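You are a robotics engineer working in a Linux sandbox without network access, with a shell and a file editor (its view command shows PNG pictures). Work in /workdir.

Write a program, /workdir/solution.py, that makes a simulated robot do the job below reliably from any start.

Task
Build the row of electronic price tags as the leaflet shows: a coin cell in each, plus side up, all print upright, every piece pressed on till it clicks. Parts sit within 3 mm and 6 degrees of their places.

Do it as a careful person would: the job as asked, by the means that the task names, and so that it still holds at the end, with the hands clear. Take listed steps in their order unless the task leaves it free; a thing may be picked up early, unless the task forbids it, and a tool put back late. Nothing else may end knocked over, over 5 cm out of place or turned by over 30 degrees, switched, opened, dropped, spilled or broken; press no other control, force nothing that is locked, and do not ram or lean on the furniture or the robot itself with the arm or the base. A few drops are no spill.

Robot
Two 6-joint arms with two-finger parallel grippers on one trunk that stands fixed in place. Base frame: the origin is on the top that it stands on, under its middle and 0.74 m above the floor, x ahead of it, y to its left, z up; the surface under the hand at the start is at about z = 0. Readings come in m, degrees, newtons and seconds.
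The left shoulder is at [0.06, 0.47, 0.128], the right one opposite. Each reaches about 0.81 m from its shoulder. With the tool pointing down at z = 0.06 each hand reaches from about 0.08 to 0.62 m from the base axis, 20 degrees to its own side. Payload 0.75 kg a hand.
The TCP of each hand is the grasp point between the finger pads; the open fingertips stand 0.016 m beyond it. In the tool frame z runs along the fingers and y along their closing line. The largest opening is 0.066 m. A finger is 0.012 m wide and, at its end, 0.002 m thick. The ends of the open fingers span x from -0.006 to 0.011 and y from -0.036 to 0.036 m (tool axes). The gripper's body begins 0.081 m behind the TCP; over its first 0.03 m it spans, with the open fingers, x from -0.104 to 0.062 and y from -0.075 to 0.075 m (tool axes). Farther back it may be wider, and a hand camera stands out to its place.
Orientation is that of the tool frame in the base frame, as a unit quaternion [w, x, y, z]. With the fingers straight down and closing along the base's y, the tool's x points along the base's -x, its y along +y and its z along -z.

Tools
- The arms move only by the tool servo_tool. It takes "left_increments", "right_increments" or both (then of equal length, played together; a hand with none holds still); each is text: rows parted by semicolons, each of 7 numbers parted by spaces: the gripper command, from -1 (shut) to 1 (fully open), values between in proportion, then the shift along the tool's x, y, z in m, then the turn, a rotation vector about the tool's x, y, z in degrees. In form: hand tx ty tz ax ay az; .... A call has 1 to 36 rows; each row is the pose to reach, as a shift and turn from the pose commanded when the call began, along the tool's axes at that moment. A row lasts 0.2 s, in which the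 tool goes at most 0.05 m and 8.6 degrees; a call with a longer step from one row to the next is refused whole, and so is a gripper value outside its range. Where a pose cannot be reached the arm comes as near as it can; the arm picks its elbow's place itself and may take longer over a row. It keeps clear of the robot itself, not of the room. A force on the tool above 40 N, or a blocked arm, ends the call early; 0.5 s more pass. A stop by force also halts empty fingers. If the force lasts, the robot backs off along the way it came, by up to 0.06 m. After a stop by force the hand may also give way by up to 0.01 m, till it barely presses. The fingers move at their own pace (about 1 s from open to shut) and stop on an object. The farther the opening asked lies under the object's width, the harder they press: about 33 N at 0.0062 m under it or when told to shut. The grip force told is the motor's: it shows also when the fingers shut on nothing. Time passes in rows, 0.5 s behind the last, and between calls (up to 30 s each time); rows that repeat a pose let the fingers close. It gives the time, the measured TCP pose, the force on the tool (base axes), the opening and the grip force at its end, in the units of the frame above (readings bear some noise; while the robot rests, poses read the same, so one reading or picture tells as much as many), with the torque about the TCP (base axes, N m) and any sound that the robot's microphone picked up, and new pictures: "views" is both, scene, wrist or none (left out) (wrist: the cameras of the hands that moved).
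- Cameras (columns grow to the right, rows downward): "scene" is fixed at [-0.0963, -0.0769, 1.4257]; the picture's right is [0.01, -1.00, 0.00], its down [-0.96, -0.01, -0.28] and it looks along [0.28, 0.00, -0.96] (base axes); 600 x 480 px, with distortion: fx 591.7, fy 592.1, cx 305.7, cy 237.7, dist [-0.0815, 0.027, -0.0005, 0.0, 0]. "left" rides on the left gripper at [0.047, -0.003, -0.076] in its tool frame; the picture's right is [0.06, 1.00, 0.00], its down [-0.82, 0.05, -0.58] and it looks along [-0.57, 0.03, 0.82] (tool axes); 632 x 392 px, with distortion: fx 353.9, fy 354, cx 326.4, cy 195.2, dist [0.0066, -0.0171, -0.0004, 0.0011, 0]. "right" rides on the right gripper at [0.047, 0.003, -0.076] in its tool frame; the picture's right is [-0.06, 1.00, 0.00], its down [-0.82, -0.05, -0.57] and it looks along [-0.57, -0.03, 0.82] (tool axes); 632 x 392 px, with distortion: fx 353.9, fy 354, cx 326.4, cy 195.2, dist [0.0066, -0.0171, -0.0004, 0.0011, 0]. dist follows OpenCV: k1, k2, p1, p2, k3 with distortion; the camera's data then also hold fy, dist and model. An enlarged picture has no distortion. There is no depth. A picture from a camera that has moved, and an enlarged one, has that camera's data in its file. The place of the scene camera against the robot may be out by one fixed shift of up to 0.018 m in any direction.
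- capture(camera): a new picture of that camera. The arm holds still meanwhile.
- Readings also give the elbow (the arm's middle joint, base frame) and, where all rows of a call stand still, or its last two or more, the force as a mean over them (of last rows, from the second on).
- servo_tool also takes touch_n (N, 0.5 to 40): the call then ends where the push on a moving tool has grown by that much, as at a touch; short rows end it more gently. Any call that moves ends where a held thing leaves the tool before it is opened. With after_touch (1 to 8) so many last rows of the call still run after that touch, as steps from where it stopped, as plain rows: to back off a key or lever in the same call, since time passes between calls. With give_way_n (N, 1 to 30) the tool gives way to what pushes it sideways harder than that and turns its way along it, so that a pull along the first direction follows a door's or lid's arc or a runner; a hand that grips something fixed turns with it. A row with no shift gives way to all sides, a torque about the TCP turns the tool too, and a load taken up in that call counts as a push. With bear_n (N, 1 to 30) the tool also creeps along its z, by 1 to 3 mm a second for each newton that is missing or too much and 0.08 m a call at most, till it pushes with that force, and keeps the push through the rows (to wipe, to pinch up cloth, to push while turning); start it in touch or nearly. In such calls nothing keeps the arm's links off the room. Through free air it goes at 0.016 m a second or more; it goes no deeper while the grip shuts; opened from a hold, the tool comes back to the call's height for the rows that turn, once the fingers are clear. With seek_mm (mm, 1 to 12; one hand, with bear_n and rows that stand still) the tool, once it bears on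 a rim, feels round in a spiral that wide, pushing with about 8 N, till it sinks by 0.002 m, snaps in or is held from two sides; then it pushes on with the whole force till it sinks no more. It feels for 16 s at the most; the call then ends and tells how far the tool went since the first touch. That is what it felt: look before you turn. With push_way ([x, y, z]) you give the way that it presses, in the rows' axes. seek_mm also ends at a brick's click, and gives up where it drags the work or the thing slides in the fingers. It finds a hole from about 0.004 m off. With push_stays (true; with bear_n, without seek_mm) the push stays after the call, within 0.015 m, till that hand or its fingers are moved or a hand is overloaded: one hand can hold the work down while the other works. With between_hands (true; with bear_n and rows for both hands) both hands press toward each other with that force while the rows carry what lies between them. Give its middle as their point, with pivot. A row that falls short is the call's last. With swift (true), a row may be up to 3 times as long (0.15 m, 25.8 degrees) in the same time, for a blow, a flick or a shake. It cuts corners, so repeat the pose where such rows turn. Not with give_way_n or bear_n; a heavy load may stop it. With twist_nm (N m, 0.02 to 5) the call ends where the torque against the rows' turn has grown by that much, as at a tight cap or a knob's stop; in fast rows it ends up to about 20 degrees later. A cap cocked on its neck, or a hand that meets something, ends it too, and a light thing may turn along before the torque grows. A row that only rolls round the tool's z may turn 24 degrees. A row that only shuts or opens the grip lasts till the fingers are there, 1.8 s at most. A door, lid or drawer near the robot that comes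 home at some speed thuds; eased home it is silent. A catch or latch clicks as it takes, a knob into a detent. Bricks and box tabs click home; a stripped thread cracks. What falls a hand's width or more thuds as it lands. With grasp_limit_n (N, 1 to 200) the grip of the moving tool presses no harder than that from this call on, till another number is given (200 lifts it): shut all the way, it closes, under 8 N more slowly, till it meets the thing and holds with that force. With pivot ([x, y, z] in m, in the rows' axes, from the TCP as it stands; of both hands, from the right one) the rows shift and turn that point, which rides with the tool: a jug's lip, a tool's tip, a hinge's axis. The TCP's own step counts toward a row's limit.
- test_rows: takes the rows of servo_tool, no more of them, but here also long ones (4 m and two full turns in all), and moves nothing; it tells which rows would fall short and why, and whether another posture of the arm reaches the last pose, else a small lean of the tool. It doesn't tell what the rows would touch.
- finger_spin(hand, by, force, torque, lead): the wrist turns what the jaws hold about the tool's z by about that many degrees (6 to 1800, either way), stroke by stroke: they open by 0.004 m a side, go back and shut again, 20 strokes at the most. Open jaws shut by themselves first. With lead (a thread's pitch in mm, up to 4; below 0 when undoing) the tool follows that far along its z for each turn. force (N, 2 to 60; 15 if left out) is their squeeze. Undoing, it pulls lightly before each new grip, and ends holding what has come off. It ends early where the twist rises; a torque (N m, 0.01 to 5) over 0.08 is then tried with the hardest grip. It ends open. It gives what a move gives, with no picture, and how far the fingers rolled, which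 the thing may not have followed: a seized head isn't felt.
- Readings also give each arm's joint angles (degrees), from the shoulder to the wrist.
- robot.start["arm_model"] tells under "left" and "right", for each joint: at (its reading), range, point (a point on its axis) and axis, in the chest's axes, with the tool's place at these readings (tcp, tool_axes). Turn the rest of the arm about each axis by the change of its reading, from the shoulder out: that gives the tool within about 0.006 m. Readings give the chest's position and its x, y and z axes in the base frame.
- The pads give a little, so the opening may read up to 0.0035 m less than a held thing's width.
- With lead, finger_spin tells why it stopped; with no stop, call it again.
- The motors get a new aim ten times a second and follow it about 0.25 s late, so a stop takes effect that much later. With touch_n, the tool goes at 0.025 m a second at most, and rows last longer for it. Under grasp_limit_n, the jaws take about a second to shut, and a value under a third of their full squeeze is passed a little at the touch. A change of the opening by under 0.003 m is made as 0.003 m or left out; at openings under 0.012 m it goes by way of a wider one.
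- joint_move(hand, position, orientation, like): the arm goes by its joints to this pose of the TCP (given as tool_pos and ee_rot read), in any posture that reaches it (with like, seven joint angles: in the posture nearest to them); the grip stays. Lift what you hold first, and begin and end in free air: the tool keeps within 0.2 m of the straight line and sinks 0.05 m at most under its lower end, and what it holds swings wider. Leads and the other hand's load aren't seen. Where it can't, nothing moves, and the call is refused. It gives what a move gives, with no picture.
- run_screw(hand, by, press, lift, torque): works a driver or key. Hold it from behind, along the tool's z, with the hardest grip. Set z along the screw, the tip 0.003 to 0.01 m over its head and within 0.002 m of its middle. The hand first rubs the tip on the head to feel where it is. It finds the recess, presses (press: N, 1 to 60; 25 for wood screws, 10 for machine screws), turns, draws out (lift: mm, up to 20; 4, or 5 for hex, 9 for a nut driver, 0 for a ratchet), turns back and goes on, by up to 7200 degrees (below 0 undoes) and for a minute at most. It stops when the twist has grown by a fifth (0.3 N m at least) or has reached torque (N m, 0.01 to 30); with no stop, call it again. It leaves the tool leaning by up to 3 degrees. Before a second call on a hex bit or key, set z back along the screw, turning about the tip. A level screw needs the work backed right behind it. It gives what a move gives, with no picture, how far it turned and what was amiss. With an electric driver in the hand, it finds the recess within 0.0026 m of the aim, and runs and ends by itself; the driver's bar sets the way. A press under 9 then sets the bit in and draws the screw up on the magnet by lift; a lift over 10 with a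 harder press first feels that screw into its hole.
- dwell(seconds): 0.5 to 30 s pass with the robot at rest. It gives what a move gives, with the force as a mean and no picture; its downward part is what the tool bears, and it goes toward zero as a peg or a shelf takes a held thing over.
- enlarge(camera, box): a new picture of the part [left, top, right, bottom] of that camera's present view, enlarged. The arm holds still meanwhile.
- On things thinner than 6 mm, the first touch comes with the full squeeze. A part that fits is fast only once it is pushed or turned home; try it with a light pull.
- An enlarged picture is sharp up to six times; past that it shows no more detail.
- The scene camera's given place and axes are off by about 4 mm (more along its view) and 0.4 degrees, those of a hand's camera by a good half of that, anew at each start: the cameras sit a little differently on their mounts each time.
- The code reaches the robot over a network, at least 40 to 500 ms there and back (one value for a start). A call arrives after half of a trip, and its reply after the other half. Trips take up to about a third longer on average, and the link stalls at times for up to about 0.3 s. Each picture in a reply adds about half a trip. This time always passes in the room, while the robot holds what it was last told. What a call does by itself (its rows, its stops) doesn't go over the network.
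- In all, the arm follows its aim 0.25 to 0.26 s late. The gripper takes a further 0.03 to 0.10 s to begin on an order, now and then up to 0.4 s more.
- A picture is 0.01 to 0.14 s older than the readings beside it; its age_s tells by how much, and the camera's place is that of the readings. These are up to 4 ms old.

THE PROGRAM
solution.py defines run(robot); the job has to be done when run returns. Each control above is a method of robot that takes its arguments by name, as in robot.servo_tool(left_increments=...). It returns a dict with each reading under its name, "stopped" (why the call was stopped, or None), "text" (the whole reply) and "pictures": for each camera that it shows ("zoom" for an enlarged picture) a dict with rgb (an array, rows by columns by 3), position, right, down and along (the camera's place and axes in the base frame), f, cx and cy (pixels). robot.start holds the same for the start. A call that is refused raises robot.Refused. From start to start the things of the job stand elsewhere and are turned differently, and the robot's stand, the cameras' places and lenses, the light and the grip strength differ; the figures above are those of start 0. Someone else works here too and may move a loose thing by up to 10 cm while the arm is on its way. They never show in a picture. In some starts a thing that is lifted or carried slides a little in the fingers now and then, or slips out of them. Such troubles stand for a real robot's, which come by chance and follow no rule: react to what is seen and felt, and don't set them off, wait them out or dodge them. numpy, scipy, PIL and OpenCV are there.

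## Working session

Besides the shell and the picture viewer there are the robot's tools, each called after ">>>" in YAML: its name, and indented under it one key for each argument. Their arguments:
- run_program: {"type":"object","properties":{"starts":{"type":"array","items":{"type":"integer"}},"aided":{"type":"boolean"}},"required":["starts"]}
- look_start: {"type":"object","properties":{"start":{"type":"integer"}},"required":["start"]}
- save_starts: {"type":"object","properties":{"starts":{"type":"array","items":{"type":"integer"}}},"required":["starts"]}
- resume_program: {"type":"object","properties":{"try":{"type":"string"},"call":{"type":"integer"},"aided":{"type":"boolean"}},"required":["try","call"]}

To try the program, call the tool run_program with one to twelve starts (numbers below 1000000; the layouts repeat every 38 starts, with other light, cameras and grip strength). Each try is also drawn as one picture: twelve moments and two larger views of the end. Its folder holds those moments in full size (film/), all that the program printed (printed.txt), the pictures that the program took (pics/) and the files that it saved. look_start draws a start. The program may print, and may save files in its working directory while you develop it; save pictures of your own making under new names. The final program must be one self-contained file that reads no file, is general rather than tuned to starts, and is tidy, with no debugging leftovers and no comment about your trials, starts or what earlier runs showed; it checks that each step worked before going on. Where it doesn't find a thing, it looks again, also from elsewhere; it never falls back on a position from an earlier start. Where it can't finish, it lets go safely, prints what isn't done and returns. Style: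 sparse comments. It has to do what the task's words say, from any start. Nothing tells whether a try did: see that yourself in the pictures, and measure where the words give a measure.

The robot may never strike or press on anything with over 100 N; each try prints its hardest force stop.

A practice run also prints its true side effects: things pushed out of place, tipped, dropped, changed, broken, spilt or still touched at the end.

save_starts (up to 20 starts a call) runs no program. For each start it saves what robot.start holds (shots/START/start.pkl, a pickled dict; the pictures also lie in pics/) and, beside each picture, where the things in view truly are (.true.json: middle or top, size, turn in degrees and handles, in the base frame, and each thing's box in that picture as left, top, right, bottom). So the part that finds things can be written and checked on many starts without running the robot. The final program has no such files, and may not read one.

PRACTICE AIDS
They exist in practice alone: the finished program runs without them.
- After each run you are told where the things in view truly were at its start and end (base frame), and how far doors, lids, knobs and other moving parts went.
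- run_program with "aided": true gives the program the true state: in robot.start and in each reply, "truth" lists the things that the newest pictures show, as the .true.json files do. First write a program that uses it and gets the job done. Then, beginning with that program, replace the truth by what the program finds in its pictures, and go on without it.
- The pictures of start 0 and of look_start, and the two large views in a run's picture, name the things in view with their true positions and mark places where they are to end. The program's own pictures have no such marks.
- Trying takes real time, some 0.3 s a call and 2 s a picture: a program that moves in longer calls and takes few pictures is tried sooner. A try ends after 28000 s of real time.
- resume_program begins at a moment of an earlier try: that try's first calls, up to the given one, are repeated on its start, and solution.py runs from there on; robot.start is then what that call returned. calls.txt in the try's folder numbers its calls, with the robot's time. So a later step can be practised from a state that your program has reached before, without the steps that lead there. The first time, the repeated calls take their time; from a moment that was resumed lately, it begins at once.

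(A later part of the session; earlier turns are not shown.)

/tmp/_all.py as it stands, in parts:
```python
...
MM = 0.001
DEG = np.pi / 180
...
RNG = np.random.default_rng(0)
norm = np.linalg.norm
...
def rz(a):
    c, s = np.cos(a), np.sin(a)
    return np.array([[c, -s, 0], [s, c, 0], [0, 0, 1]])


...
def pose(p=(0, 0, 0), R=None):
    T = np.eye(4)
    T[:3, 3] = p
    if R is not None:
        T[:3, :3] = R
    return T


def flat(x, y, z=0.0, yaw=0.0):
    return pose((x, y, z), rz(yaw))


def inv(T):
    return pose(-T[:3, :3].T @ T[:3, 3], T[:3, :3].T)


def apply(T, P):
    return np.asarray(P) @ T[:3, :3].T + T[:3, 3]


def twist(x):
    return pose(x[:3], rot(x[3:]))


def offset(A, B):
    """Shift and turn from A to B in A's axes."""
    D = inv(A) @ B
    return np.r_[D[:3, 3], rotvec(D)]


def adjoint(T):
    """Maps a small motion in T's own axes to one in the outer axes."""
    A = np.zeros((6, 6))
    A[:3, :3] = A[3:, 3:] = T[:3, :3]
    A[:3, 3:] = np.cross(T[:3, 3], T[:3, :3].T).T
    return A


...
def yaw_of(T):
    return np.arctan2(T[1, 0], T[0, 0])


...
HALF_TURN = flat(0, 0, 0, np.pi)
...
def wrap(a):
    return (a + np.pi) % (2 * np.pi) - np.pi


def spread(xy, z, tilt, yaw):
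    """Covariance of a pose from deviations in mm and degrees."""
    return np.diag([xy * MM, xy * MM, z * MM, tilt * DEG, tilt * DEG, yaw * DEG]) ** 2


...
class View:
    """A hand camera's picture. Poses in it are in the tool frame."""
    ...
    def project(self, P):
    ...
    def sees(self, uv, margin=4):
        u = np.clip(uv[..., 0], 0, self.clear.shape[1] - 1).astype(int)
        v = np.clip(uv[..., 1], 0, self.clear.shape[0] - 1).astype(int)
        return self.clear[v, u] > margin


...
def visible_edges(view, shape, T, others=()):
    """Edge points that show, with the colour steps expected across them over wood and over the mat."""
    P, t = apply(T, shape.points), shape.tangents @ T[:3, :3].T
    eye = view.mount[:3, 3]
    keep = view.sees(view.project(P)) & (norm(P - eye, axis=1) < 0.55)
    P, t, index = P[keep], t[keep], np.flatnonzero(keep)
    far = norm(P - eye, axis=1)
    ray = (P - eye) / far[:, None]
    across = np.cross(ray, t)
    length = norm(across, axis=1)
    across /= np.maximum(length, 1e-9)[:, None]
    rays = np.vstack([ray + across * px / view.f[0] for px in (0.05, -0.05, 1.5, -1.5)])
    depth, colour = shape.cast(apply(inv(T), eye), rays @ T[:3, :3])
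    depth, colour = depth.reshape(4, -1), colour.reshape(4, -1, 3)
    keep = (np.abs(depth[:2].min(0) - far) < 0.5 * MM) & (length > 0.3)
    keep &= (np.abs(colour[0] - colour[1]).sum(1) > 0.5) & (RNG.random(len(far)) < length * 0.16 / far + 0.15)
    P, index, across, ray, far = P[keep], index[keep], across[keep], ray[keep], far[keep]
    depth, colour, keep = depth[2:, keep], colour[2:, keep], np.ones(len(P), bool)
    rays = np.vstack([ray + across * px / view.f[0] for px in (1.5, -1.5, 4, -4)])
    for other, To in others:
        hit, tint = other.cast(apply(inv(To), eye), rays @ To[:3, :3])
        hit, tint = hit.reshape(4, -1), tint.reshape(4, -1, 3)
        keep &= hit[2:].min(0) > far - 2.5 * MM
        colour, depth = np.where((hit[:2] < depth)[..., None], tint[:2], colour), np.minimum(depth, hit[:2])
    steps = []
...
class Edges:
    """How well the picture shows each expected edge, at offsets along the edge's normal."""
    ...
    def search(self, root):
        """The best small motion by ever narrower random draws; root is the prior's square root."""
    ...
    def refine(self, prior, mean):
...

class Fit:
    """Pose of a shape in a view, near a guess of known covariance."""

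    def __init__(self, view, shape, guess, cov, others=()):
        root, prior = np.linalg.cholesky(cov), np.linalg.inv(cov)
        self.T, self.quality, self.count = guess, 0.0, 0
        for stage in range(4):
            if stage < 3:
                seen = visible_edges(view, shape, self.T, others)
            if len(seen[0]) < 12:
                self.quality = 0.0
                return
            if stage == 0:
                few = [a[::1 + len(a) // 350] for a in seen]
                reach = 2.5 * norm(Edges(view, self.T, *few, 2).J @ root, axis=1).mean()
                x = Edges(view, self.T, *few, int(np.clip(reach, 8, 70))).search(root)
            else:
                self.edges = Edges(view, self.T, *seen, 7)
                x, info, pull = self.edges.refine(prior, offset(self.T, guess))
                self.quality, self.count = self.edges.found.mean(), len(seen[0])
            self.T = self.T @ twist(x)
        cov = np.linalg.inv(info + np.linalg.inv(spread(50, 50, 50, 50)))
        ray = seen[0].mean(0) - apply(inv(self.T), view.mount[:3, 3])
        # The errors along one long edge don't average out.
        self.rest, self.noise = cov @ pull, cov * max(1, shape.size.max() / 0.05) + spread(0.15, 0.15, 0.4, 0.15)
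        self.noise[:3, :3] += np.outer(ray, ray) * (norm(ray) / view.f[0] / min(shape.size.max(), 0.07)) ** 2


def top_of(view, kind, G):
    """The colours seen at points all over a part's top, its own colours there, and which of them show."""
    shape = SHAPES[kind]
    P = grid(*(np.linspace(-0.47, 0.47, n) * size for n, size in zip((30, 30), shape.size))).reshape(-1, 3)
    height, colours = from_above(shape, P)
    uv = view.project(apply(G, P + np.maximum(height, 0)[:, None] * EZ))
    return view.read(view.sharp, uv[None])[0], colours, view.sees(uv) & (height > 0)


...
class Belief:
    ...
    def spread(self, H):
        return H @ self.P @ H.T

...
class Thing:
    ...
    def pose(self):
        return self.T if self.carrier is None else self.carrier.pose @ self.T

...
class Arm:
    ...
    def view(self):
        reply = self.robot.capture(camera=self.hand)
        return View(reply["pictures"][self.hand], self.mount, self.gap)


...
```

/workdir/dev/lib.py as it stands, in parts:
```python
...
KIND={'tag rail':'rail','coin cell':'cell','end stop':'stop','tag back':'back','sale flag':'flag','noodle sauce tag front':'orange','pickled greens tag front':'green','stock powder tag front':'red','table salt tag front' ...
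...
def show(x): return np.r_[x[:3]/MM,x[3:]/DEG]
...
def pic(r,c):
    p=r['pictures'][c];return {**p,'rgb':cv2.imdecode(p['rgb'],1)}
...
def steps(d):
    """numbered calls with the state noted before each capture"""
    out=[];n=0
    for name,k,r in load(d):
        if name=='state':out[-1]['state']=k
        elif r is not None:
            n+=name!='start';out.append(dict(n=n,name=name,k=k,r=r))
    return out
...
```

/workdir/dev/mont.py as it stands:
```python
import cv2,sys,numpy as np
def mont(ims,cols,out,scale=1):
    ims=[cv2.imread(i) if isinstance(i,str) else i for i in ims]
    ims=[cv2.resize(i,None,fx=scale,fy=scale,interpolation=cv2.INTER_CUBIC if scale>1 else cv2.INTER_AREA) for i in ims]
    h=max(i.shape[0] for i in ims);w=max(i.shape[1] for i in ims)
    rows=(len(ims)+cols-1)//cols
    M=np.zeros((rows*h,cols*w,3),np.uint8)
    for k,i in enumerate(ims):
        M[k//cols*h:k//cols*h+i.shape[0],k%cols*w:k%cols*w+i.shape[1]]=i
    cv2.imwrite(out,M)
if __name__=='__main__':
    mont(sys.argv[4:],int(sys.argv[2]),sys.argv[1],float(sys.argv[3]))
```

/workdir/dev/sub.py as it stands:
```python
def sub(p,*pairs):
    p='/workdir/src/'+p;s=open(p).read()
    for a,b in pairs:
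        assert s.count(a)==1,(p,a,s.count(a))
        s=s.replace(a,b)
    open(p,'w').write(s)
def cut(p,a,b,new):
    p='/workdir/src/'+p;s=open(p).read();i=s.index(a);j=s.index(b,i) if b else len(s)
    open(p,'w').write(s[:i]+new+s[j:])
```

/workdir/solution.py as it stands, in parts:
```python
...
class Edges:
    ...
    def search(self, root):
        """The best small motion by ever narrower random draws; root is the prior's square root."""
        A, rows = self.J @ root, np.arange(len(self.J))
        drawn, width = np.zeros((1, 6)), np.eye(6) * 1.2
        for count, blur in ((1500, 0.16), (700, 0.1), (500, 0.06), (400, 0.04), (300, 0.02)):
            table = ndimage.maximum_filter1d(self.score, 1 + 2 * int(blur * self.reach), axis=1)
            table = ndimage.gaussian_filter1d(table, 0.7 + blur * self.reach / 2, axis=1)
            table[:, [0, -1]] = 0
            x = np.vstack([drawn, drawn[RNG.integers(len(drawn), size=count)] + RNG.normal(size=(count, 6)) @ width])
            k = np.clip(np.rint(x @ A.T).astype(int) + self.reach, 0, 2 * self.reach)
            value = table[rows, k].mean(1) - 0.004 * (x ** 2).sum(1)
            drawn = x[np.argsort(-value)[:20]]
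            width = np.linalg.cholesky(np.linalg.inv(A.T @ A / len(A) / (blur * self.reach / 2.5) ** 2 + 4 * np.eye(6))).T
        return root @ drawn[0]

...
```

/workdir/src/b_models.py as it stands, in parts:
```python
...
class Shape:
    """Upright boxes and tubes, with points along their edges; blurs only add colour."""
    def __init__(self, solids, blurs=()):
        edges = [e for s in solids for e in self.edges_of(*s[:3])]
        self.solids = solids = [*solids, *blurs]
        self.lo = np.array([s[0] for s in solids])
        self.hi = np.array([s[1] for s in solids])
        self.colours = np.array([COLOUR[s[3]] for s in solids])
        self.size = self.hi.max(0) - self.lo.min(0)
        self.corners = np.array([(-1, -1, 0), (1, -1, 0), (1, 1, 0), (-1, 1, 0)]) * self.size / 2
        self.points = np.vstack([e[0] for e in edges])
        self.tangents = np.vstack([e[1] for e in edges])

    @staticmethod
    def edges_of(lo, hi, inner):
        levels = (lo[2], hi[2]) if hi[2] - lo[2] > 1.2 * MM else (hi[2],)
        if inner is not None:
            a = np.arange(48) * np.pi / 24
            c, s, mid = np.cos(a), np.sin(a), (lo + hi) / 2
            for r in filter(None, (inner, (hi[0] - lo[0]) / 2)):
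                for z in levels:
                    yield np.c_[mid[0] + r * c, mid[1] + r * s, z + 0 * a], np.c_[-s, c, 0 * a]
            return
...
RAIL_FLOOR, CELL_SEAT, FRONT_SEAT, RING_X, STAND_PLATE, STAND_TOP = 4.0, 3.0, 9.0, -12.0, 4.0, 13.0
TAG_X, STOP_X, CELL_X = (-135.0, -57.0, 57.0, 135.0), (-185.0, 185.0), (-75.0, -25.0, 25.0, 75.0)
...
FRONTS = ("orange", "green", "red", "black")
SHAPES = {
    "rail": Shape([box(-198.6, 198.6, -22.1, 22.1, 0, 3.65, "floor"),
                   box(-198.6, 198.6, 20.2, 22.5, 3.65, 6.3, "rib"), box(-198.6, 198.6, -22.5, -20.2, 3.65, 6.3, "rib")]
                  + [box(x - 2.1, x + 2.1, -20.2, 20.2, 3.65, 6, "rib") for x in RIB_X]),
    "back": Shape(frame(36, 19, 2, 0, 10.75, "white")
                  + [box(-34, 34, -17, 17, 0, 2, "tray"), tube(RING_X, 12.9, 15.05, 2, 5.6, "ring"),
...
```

```bash
cd /workdir; cp -r src /tmp/src_v21; cd dev; cat > _e.py <<'E'
from sub import *
sub('b_models.py',
('''        edges = [e for s in solids for e in self.edges_of(*s[:3])]
        self.solids = solids = [*solids, *blurs]
''','''        edges = [e for s in solids for e in self.edges_of(*s[:3])]
        self.sharp, self.blurs = solids, blurs
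        self.solids = solids = [*solids, *blurs]
'''),
('''    @staticmethod
    def edges_of(''','''    def with_part(self, kind, at):
        """This shape with a part fixed on it, less what the part hides. A cell has play, so it is a blur."""
        part = SHAPES[kind]
        sharp, blurs = ([s for s in own if (np.abs(np.array(s[:2]) - at)[:, :2] > part.size[:2] / 2 - MM).any()]
                        + [(lo + at, hi + at, *rest) for lo, hi, *rest in added]
                        for own, added in zip((self.sharp, self.blurs), ((), part.sharp[:1]) if kind == "cell" else (part.sharp, part.blurs)))
        return Shape(sharp, blurs)

    @staticmethod
    def edges_of('''))
sub('c_fit.py',
('''    keep = view.sees(view.project(P)) & (norm(P - eye, axis=1) < 0.55)
    P, t, index = P[keep], t[keep], np.flatnonzero(keep)
    far = norm(P - eye, axis=1)
    ray = (P - eye) / far[:, None]
    across = np.cross(ray, t)
    length = norm(across, axis=1)
    across /= np.maximum(length, 1e-9)[:, None]
''','''    far = norm(P - eye, axis=1)
    ray = (P - eye) / far[:, None]
    across = np.cross(ray, t)
    length = norm(across, axis=1)
    index = np.flatnonzero(view.sees(view.project(P)) & (far < 0.55) & (length > 0.3) & (RNG.random(len(P)) < length * 0.16 / far + 0.15))
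    P, far, ray, across = P[index], far[index], ray[index], across[index] / length[index, None]
'''),
('''    keep = (np.abs(depth[:2].min(0) - far) < 0.5 * MM) & (length > 0.3)
    keep &= (np.abs(colour[0] - colour[1]).sum(1) > 0.5) & (RNG.random(len(far)) < length * 0.16 / far + 0.15)
''','''    keep = (np.abs(depth[:2].min(0) - far) < 0.5 * MM) & (np.abs(colour[0] - colour[1]).sum(1) > 0.5)
'''))
cut('c_fit.py','class Fit:','def top_of','''class Fit:
    """Pose of a shape in a view, near a guess of known covariance; wider adds to that about the middle of what shows."""

    def __init__(self, view, shape, guess, cov, wider=np.zeros((6, 6)), others=()):
        self.T, self.quality, self.count = guess, 0.0, 0
        for stage in range(4):
            if stage < 3:
                seen = visible_edges(view, shape, self.T, others)
            if len(seen[0]) < 12:
                self.quality = 0.0
                return
            middle = adjoint(pose(seen[0].mean(0)))
            if stage == 0:
                cov = cov + middle @ wider @ middle.T
                root, few = np.linalg.cholesky(cov), [a[RNG.permutation(len(seen[0]))[:400]] for a in [np.arange(len(seen[0]))]][0]
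                few = [a[few] for a in seen]
                reach = 2.5 * norm(Edges(view, self.T, *few, 2).J @ root, axis=1).mean()
                x = Edges(view, self.T, *few, int(np.clip(reach, 8, 70))).search(root)
            else:
                self.edges = Edges(view, self.T, *seen, 7)
                x, info, pull = self.edges.refine(np.linalg.inv(cov), offset(self.T, guess))
                crosswise = self.edges.found[np.abs(seen[1][:, 1]) > 0.7]
                self.quality = min(self.edges.found.mean(), 0.15 + (crosswise.sum() + 3) / (len(crosswise) + 3))
                self.count = len(seen[0])
            self.T = self.T @ twist(x)
        cov = np.linalg.inv(info + np.linalg.inv(spread(50, 50, 50, 50)))
        ray, extent = seen[0].mean(0) - apply(inv(self.T), view.mount[:3, 3]), np.ptp(seen[0], axis=0).max()
        # The errors along one long edge don't average out.
        self.rest, self.noise = cov @ pull, cov * np.clip(extent / 0.05, 1, 4) + middle @ spread(0.15, 0.15, 0.4, 0.15) @ middle.T
        self.noise[:3, :3] += np.outer(ray, ray) * (norm(ray) / view.f[0] / min(shape.size.max(), 0.07)) ** 2


''')
sub('c_fit.py',('''                root, few = np.linalg.cholesky(cov), [a[RNG.permutation(len(seen[0]))[:400]] for a in [np.arange(len(seen[0]))]][0]
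                few = [a[few] for a in seen]
''','''                root, few = np.linalg.cholesky(cov), [a[::1 + len(a) // 400] for a in seen]
'''))
E
python3 _e.py; cat > t19.py <<'E'
"""compound fit against truth on recorded insertions"""
from lib import *
d='../runs/'+sys.argv[1];S=steps(d)
log=[l.split() for l in open(d+'/log.txt')]
seated=[];plan=None;ev={}
for w in log:
    if len(w)>3 and w[3]=='PLAN':plan=float(w[-3])
    if len(w)>3 and w[3]=='SEATED':ev[int(w[0])]=w[4]
shape=SHAPES['rail'];tr={};rail=None
X={'back':[(x,4) for x in TAG_X],'cell':[(x+RING_X,7) for x in TAG_X],'flag':[(0,4)],'stop':[(x,4) for x in STOP_X],**{k:[(x,13)] for k,x in zip(FRONTS,TAG_X)}}
res={};last=None
for s in S:
    if 'state' not in s:continue
    st=s['state'];truth=s['r'].get('truth',[])
    held=[t for t in st['things'] if t[2]];R=[t for t in st['things'] if t[0]=='rail'][0][1]
    rt=[t for t in truth if t['name']=='tag rail']
    if s['n'] in ev:
        k=ev[s['n']];p=apply(inv(R),st['pose'][:3,3]);x,z=min(X[k],key=lambda a:abs(a[0]*MM-p[0]));shape=shape.with_part(k,np.array([x,0,z])*MM);continue
    if not(held and rt):continue
    k,H=held[0][:2];p=apply(inv(R),H[:3,3])
    if abs(p[1])>.01 or p[2]>.025:continue
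    ht=min((t for t in truth if KIND.get(t['name'])==k),key=lambda t:norm(np.array(t['centre'])-H[:3,3]),default=None)
    if ht is None:continue
    B=flat(*rt[0]['centre'][:2],rt[0]['foot_top_z'][0],rt[0]['yaw']*DEG)
    if abs(wrap(yaw_of(B)-yaw_of(R)))>2:B=B@HALF_TURN
    B[:3,:3]=rz(yaw_of(R)) if False else B[:3,:3]
    true=apply(inv(B),[*ht['centre'][:2],ht['centre'][2]-ht['size'][2]/2])
    v=View(pic(s['r'],st['hand']),st['mount'],st['gap']);G=inv(st['pose'])@R;GH=inv(st['pose'])@H
    out=[]
    t0=time.time()
    for dx in(0,-.004,.004):
        f=Fit(v,shape,G@flat(dx,0),np.eye(6)*1e-12,spread(float(sys.argv[2]),1,1,.7),[(SHAPES[k],GH)])
        out.append((f.quality,f.count,apply(inv(f.T@twist(f.rest)),GH[:3,3]),f))
    e=(out[0][2]-true)/MM;old=(p-true)/MM
    res.setdefault('front' if k in FRONTS else k,[]).append((*e,*old,out[0][0],max(abs(o[2][0]-out[0][2][0]) for o in out)/MM))
    if len(sys.argv)>3:print(s['n'],k,'q',[round(o[0],2) for o in out],out[0][1],'err',e.round(1),'old',old.round(1),[round((o[2][0]-out[0][2][0])/MM,1) for o in out[1:]],'%.2fs'%((time.time()-t0)/3))
for k,a in res.items():a=np.array(a);print(k,len(a),'mean',a.mean(0).round(2),'sd',a.std(0).round(2),'minq',a[:,6].min().round(2),'maxjump',a[:,7].max().round(1))
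E
timeout 550 python3 t19.py 021_start0 2 v | awk 'NR%3==0 || /mean/' | cut -c1-170 | sed 's/np.float64//g'
```

```text
57 back q [(0.93), (0.93), (0.93)] 395 err [ 0.3 -1.  -0.2] old [ 0.2 -0.8 -0.2] [(-0.0), (-0.0)] 0.05s
86 back q [(0.92), (0.93), (0.92)] 402 err [ 0.5  0.1 -0.7] old [ 0.8  0.1 -0.9] [(0.0), (-0.2)] 0.06s
139 back q [(0.87), (0.89), (0.89)] 617 err [ 1.   0.4 -0.2] old [ 0.7 -0.4 -0.3] [(0.0), (0.0)] 0.11s
199 back q [(0.81), (0.82), (0.81)] 650 err [ 0.   0.3 -0.4] old [-0.   0.5 -0.3] [(-0.1), (-0.0)] 0.14s
237 cell q [(0.87), (0.87), (0.87)] 949 err [ 0.5  0.7 -0.8] old [ 0.5  0.4 -1.1] [(-0.0), (-0.0)] 0.16s
270 cell q [(0.75), (0.75), (0.75)] 1005 err [ 0.3 -0.4 -1.5] old [ 0.3 -1.2 -1.9] [(-0.0), (-0.0)] 0.16s
301 cell q [(0.85), (0.85), (0.85)] 1046 err [-0.1 -1.4  0.2] old [-0.5 -2.5 -0.6] [(0.0), (0.0)] 0.17s
341 cell q [(0.82), (0.82), (0.82)] 1295 err [-0.1  0.3 -0.6] old [ 0.9 -0.1 -1.3] [(0.0), (0.0)] 0.22s
374 black q [(0.86), (0.91), (0.86)] 631 err [-0.7 -0.6 -0.3] old [-0.8 -0.3 -1.2] [(0.3), (-0.0)] 0.26s
406 red q [(0.87), (0.86), (0.92)] 802 err [ 3.5 -1.   2.7] old [ 6.1 -1.6  2.3] [(0.1), (-3.4)] 0.28s
419 red q [(0.92), (0.91), (0.93)] 762 err [-0.2 -0.7 -0.7] old [ 6.6 -0.6  2.3] [(0.0), (-0.0)] 0.27s
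426 red q [(0.91), (0.91), (0.92)] 750 err [0.3 0.4 0.2] old [4.3 0.9 2. ] [(0.1), (-0.1)] 0.26s
433 red q [(0.93), (0.74), (0.94)] 696 err [-0.1  0.9 -0.3] old [2.9 0.7 0.9] [(5.2), (-0.0)] 0.25s
440 red q [(0.93), (0.94), (0.93)] 666 err [ 0.4  1.3 -0.1] old [4.7 1.1 1.2] [(0.0), (-0.0)] 0.25s
452 red q [(0.77), (0.86), (0.91)] 664 err [3.5 1.3 4.3] old [3.3 0.6 0.1] [(-3.6), (-3.6)] 0.23s
460 red q [(0.77), (0.91), (0.92)] 621 err [3.2 0.8 3.7] old [ 3.3  0.4 -0.5] [(-3.6), (-3.5)] 0.22s
509 red q [(0.89), (0.88), (0.95)] 267 err [ 1.7  0.6 -0.5] old [1.8 0.5 0.1] [(3.9), (-1.7)] 0.22s
549 green q [(0.87), (0.83), (0.88)] 579 err [-1.5 -0.9 -0.5] old [-0.  -0.9 -0.9] [(2.6), (-0.0)] 0.21s
556 green q [(0.86), (0.87), (0.84)] 603 err [-2.3  0.1 -0.5] old [-1.   1.3 -0.5] [(0.6), (-0.0)] 0.21s
653 flag q [(0.95), (0.95), (0.74)] 595 err [-0.3  0.7 -1.2] old [-0.2  1.  -1.3] [(0.0), (-2.2)] 0.21s
660 flag q [(0.94), (0.51), (0.94)] 542 err [-0.4  0.1 -1.5] old [ 6.5  0.  -1.1] [(6.7), (-0.0)] 0.18s
667 flag q [(0.94), (0.94), (0.94)] 511 err [-0.1 -0.  -0.4] old [ 1.4 -0.2 -0.4] [(0.0), (-0.0)] 0.18s
699 stop q [(0.9), (0.9), (0.9)] 553 err [-0.7  1.6 -2.7] old [-0.2  1.5 -2.2] [(-0.0), (-0.0)] 0.18s
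712 stop q [(0.82), (0.82), (0.82)] 593 err [-1.1 -1.  -2.2] old [-0.5 -1.3 -1.7] [(-0.0), (0.0)] 0.17s
746 stop q [(0.94), (0.94), (0.94)] 687 err [ 0.2 -1.2 -1.7] old [ 0.8 -1.  -1.2] [(-0.0), (-0.0)] 0.20s
back 12 mean [ 0.35 -0.04 -0.2   0.3   0.07 -0.16  0.89  0.12] sd [0.31 0.55 0.55 0.33 0.74 0.51 0.04 0.13] minq 0.81 maxjump 0.5
cell 14 mean [ 0.4   0.41 -0.9   0.44  0.15 -1.21  0.81  0.01] sd [0.42 0.74 0.52 0.53 0.92 0.64 0.07 0.  ] minq 0.68 maxjump 0.0
front 33 mean [ 0.33  0.03  0.2   2.61 -0.    0.52  0.89  2.72] sd [1.61 0.76 1.58 2.67 0.84 1.15 0.05 2.47] minq 0.77 maxjump 9.1
flag 8 mean [-0.13  0.37 -1.2   3.55  0.39 -1.28  0.87  5.29] sd [0.51 0.33 0.54 2.77 0.42 0.6  0.08 3.52] minq 0.75 maxjump 10.6
stop 10 mean [-0.5  -0.17 -2.46 -0.36 -0.36 -1.74  0.89  0.07] sd [0.68 1.14 0.58 0.7  1.2  0.57 0.05 0.16] minq 0.82 maxjump 0.5
```

```bash
cd /workdir/dev; cat >> t19.py <<'E'
E
sed -i 's/^    res.setdefault/    if os.environ.get("N") and str(s["n"]) in os.environ["N"].split():ims+=[overlay(v,[o[3]],2)[:,400:900] for o in (min(out,key=lambda o:o[0]),max(out,key=lambda o:o[0]))]\n    res.setdefault/;s/^res={};/ims=[];res={};/;s/^    if not(held and rt):continue/    if not(held and rt) or os.environ.get("N") and str(s["n"]) not in os.environ["N"].split():continue/' t19.py; echo 'if ims:mont(ims,4,"/workdir/dev/m.png",.8)' >> t19.py; N="406 452" python3 t19.py 021_start0 2 v | sed 's/np.float64//g' | head -2
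```

```text
406 red q [(0.87), (0.88), (0.94)] 799 err [ 3.6 -0.9  2.7] old [ 6.1 -1.6  2.3] [(0.0), (-3.5)] 0.29s
452 red q [(0.78), (0.9), (0.91)] 648 err [3.5 1.4 4.3] old [3.3 0.6 0.1] [(-3.6), (-3.7)] 0.23s
```

View /workdir/dev/m.png

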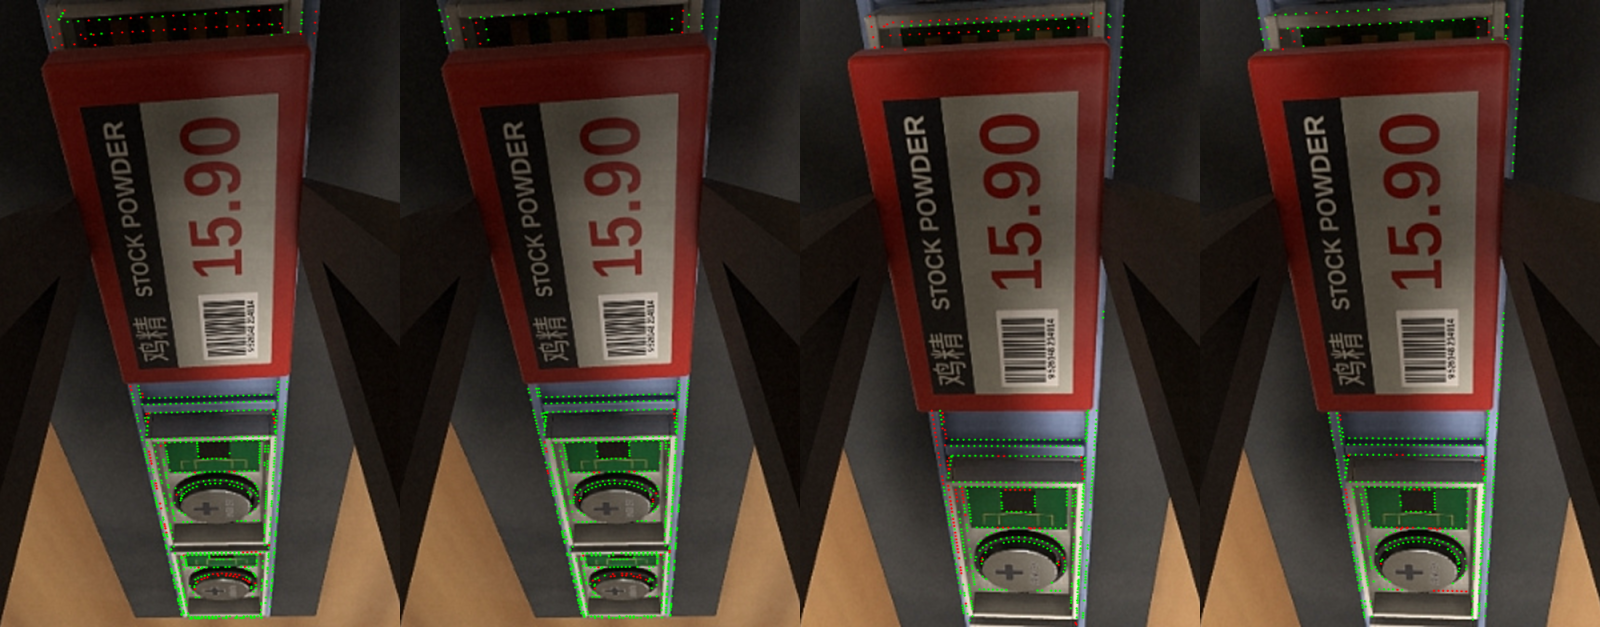

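```bash
cd /workdir/dev; cat > _e.py <<'E'
from sub import *
sub('c_fit.py',
('''        drawn, width = np.zeros((1, 6)), np.eye(6) * 1.2
''','''        drawn, width, say = np.zeros((1, 6)), np.eye(6) * 1.2, (A ** 2).sum(1) / (A ** 2).sum()
'''),
("value = table[rows, k].mean(1) - 0.004","value = table[rows, k] @ say - 0.004"))
E
python3 _e.py; sed -i 's/^    e=(out\[0\]\[2\]-true)/    if os.environ.get("B"):out.sort(key=lambda o:-o[0])\n    e=(out[0][2]-true)/' t19.py; (python3 t19.py 021_start0 2 > /tmp/a.txt &  B=1 python3 t19.py 021_start0 2 > /tmp/b.txt; wait); cat /tmp/a.txt /tmp/b.txt | cut -c1-170
```

```text
back 12 mean [ 0.33 -0.04 -0.22  0.3   0.07 -0.16  0.9   1.03] sd [0.33 0.56 0.5  0.33 0.74 0.51 0.04 2.04] minq 0.81 maxjump 7.2
cell 14 mean [ 0.4   0.41 -0.9   0.44  0.15 -1.21  0.81  0.01] sd [0.42 0.74 0.52 0.53 0.92 0.64 0.07 0.  ] minq 0.68 maxjump 0.0
front 33 mean [ 1.42  0.05  0.17  2.61 -0.    0.52  0.83  5.93] sd [2.77 0.74 2.04 2.67 0.84 1.15 0.11 1.39] minq 0.56 maxjump 10.2
flag 8 mean [ 0.56  0.37 -1.22  3.55  0.39 -1.28  0.8   5.92] sd [1.81 0.33 0.52 2.77 0.42 0.6  0.19 3.32] minq 0.43 maxjump 9.8
stop 10 mean [-0.49 -0.17 -2.43 -0.36 -0.36 -1.74  0.89  0.78] sd [0.67 1.14 0.6  0.7  1.2  0.57 0.05 2.05] minq 0.82 maxjump 6.9
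back 12 mean [ 0.34 -0.04 -0.22  0.3   0.07 -0.16  0.9   1.02] sd [0.29 0.55 0.56 0.33 0.74 0.51 0.04 2.05] minq 0.82 maxjump 7.2
cell 14 mean [ 0.4   0.41 -0.9   0.44  0.15 -1.21  0.81  0.01] sd [0.42 0.74 0.52 0.53 0.92 0.64 0.06 0.  ] minq 0.68 maxjump 0.0
front 33 mean [-0.65 -0.07 -0.46  2.61 -0.    0.52  0.92  7.27] sd [1.25 0.69 0.58 2.67 0.84 1.15 0.03 1.95] minq 0.86 maxjump 11.8
flag 8 mean [-0.48  0.36 -1.39  3.55  0.39 -1.28  0.93  6.42] sd [0.36 0.33 0.61 2.77 0.42 0.6  0.01 3.72] minq 0.9 maxjump 11.4
stop 10 mean [-0.54 -0.17 -2.5  -0.36 -0.36 -1.74  0.89  0.78] sd [0.73 1.14 0.55 0.7  1.2  0.57 0.05 2.05] minq 0.82 maxjump 6.9
```

```bash
cd /workdir/dev; cat > _e.py <<'E'
from sub import *
sub('c_fit.py',
('''        drawn, width, say = np.zeros((1, 6)), np.eye(6) * 1.2, (A ** 2).sum(1) / (A ** 2).sum()
''','''        drawn, width = np.zeros((1, 6)), np.eye(6) * 1.2
'''),
("value = table[rows, k] @ say - 0.004","value = table[rows, k].mean(1) - 0.004"))
E
python3 _e.py; (B=1 python3 t19.py 021_start0 1 v > /tmp/a.txt &  B=1 python3 t19.py 021_start0 2 v > /tmp/b.txt; wait); grep -h mean /tmp/a.txt /tmp/b.txt | cut -c1-170;  grep -E "red|green|orange|black" /tmp/a.txt | sed 's/np.float64//g;s/[()]//g' | cut -c1-80 | awk 'NR%2'
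```

```text
back 12 mean [ 0.4  -0.04 -0.18  0.3   0.07 -0.16  0.9   0.46] sd [0.33 0.56 0.58 0.33 0.74 0.51 0.04 0.72] minq 0.82 maxjump 2.7
cell 14 mean [ 0.4   0.4  -0.9   0.44  0.15 -1.21  0.81  4.12] sd [0.41 0.74 0.52 0.53 0.92 0.64 0.07 0.89] minq 0.67 maxjump 6.7
front 33 mean [-0.31 -0.07 -0.27  2.61 -0.    0.52  0.93  5.41] sd [1.09 0.68 0.59 2.67 0.84 1.15 0.03 2.97] minq 0.85 maxjump 12.0
flag 8 mean [-0.48  0.36 -1.39  3.55  0.39 -1.28  0.93  7.67] sd [0.36 0.32 0.6  2.77 0.42 0.6  0.01 3.86] minq 0.9 maxjump 11.6
stop 10 mean [-0.47 -0.17 -2.4  -0.36 -0.36 -1.74  0.89  3.08] sd [0.68 1.14 0.61 0.7  1.2  0.57 0.05 2.42] minq 0.82 maxjump 6.8
back 12 mean [ 0.34 -0.03 -0.21  0.3   0.07 -0.16  0.9   0.12] sd [0.3  0.56 0.56 0.33 0.74 0.51 0.04 0.13] minq 0.82 maxjump 0.5
cell 14 mean [ 0.4   0.4  -0.9   0.44  0.15 -1.21  0.81  0.01] sd [0.42 0.74 0.52 0.53 0.92 0.64 0.07 0.  ] minq 0.68 maxjump 0.0
front 33 mean [-0.45 -0.06 -0.18  2.61 -0.    0.52  0.93  2.92] sd [0.98 0.68 0.71 2.67 0.84 1.15 0.03 2.64] minq 0.87 maxjump 9.1
flag 8 mean [-0.48  0.36 -1.39  3.55  0.39 -1.28  0.93  5.65] sd [0.36 0.33 0.61 2.77 0.42 0.6  0.01 3.84] minq 0.9 maxjump 11.4
stop 10 mean [-0.55 -0.17 -2.5  -0.36 -0.36 -1.74  0.89  0.09] sd [0.73 1.14 0.55 0.7  1.2  0.57 0.05 0.2 ] minq 0.82 maxjump 0.7
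374 black q [0.91, 0.86, 0.84] 603 err [-0.3 -0.7 -0. ] old [-0.8 -0.3 -1.2] [-0
404 red q [0.94, 0.94, 0.87] 730 err [-0.6 -0.7 -0.2] old [ 1.5 -0.6  0.6] [0.0,
409 red q [0.94, 0.89, 0.63] 725 err [-0.6 -1.1  0. ] old [ 5.1 -0.9  2.3] [1.4,
419 red q [0.92, 0.92, 0.61] 740 err [-0.2 -0.6 -0.7] old [ 6.6 -0.6  2.3] [0.0,
423 red q [0.93, 0.82, 0.63] 717 err [ 0.1 -0.3 -0.7] old [5.6 0.2 2.3] [3.3, 7.
428 red q [0.94, 0.92, 0.75] 716 err [-0.3 -0.2 -0.1] old [ 2.6 -0.3  1.3] [0.1,
433 red q [0.94, 0.93, 0.74] 711 err [-0.1  0.8 -0.3] old [2.9 0.7 0.9] [0.0, 5.
438 red q [0.93, 0.91, 0.58] 684 err [-0.2  0.9 -0.2] old [4.7 1.  1.5] [0.2, 8.
443 red q [0.95, 0.94, 0.78] 628 err [ 0.4 -0.  -0.4] old [ 3.8 -0.1  0.3] [0.1,
452 red q [0.9, 0.79, 0.78] 637 err [-0.2  0.5 -0.4] old [3.3 0.6 0.1] [3.6, 3.8
457 red q [0.89, 0.79, 0.58] 623 err [-0.9  0.9 -0.7] old [ 3.4  0.6 -0.5] [3.0,
504 red q [0.99, 0.93, 0.91] 273 err [-0.5  0.6  1.3] old [2.  0.7 1.3] [2.4, 6.
509 red q [0.97, 0.95, 0.88] 266 err [ 1.7  0.6 -0.2] old [1.8 0.5 0.1] [-1.7, 3
514 red q [0.98, 0.89, 0.58] 249 err [-0.3  0.2 -0.5] old [-1.7  1.1  0.1] [1.5,
551 green q [0.85, 0.85, 0.85] 560 err [-2.  -0.2 -0.1] old [-0.8 -0.1  0. ] [0.
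556 green q [0.87, 0.86, 0.85] 580 err [-1.5  0.1 -0.3] old [-1.   1.3 -0.5] [-0
629 orange q [0.93, 0.9, 0.71] 482 err [ 0.3 -1.4 -0.8] old [ 0.9 -1.6 -0.7] [-0
```

```bash
cd /workdir/dev; python3 - <<'E'
from lib import *
S={s['n']:s for s in steps('../runs/021_start0')}
ims=[]
for n in (680,689,692,697,740,757):
    while 'state' not in S[n]:n+=1
    s=S[n];st=s['state'];v=View(pic(s['r'],st['hand']),st['mount'],st['gap'])
    k,T=min(((t[0],t[1]) for t in st['things'] if t[0]=='stop'),key=lambda t:norm(t[1][:3,3]-st['pose'][:3,3]))
    f=Fit(v,SHAPES[k],inv(st['pose'])@T,spread(1,1,1,1));u=v.project(f.T[:3,3]+f.T[:3,2]*.008).astype(int)
    im=cv2.resize((255*(v.rgb[...,::-1]/255)**.6).astype('u1'),None,fx=3,fy=3,interpolation=cv2.INTER_CUBIC)
    for uv,ok in zip(f.edges.uv[::2],f.edges.found[::2]):cv2.circle(im,tuple(int(x) for x in ((uv+.5)*3-.5)*8),8,(255,0,0) if ok else (0,0,255),-1,cv2.LINE_AA,3)
    ims.append(im[max(0,u[1]*3-160):,u[0]*3-260:][:320,:520]);print(n,show(offset(inv(st['pose'])@T,f.T)).round(1),round(f.quality,2))
mont(ims,3,'/workdir/dev/m.png',1)
E
```

```text
681 [ 1.   0.9  1.1 -0.1 -0.3  0.6] 0.99
689 [ 0.   0.3  0.1 -0.6  0.6  0.4] 0.92
692 [ 0.2 -1.  -0.9 -0.2  0.5  0. ] 0.69
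697 [ 0.2 -0.   0.7 -0.2 -1.3 -0. ] 0.84
740 [ 0.  -0.8  0.6  0.2 -0.6 -0.5] 0.62
757 [ 0.1 -0.1 -0.9  0.1 -1.3 -0.3] 0.88
```

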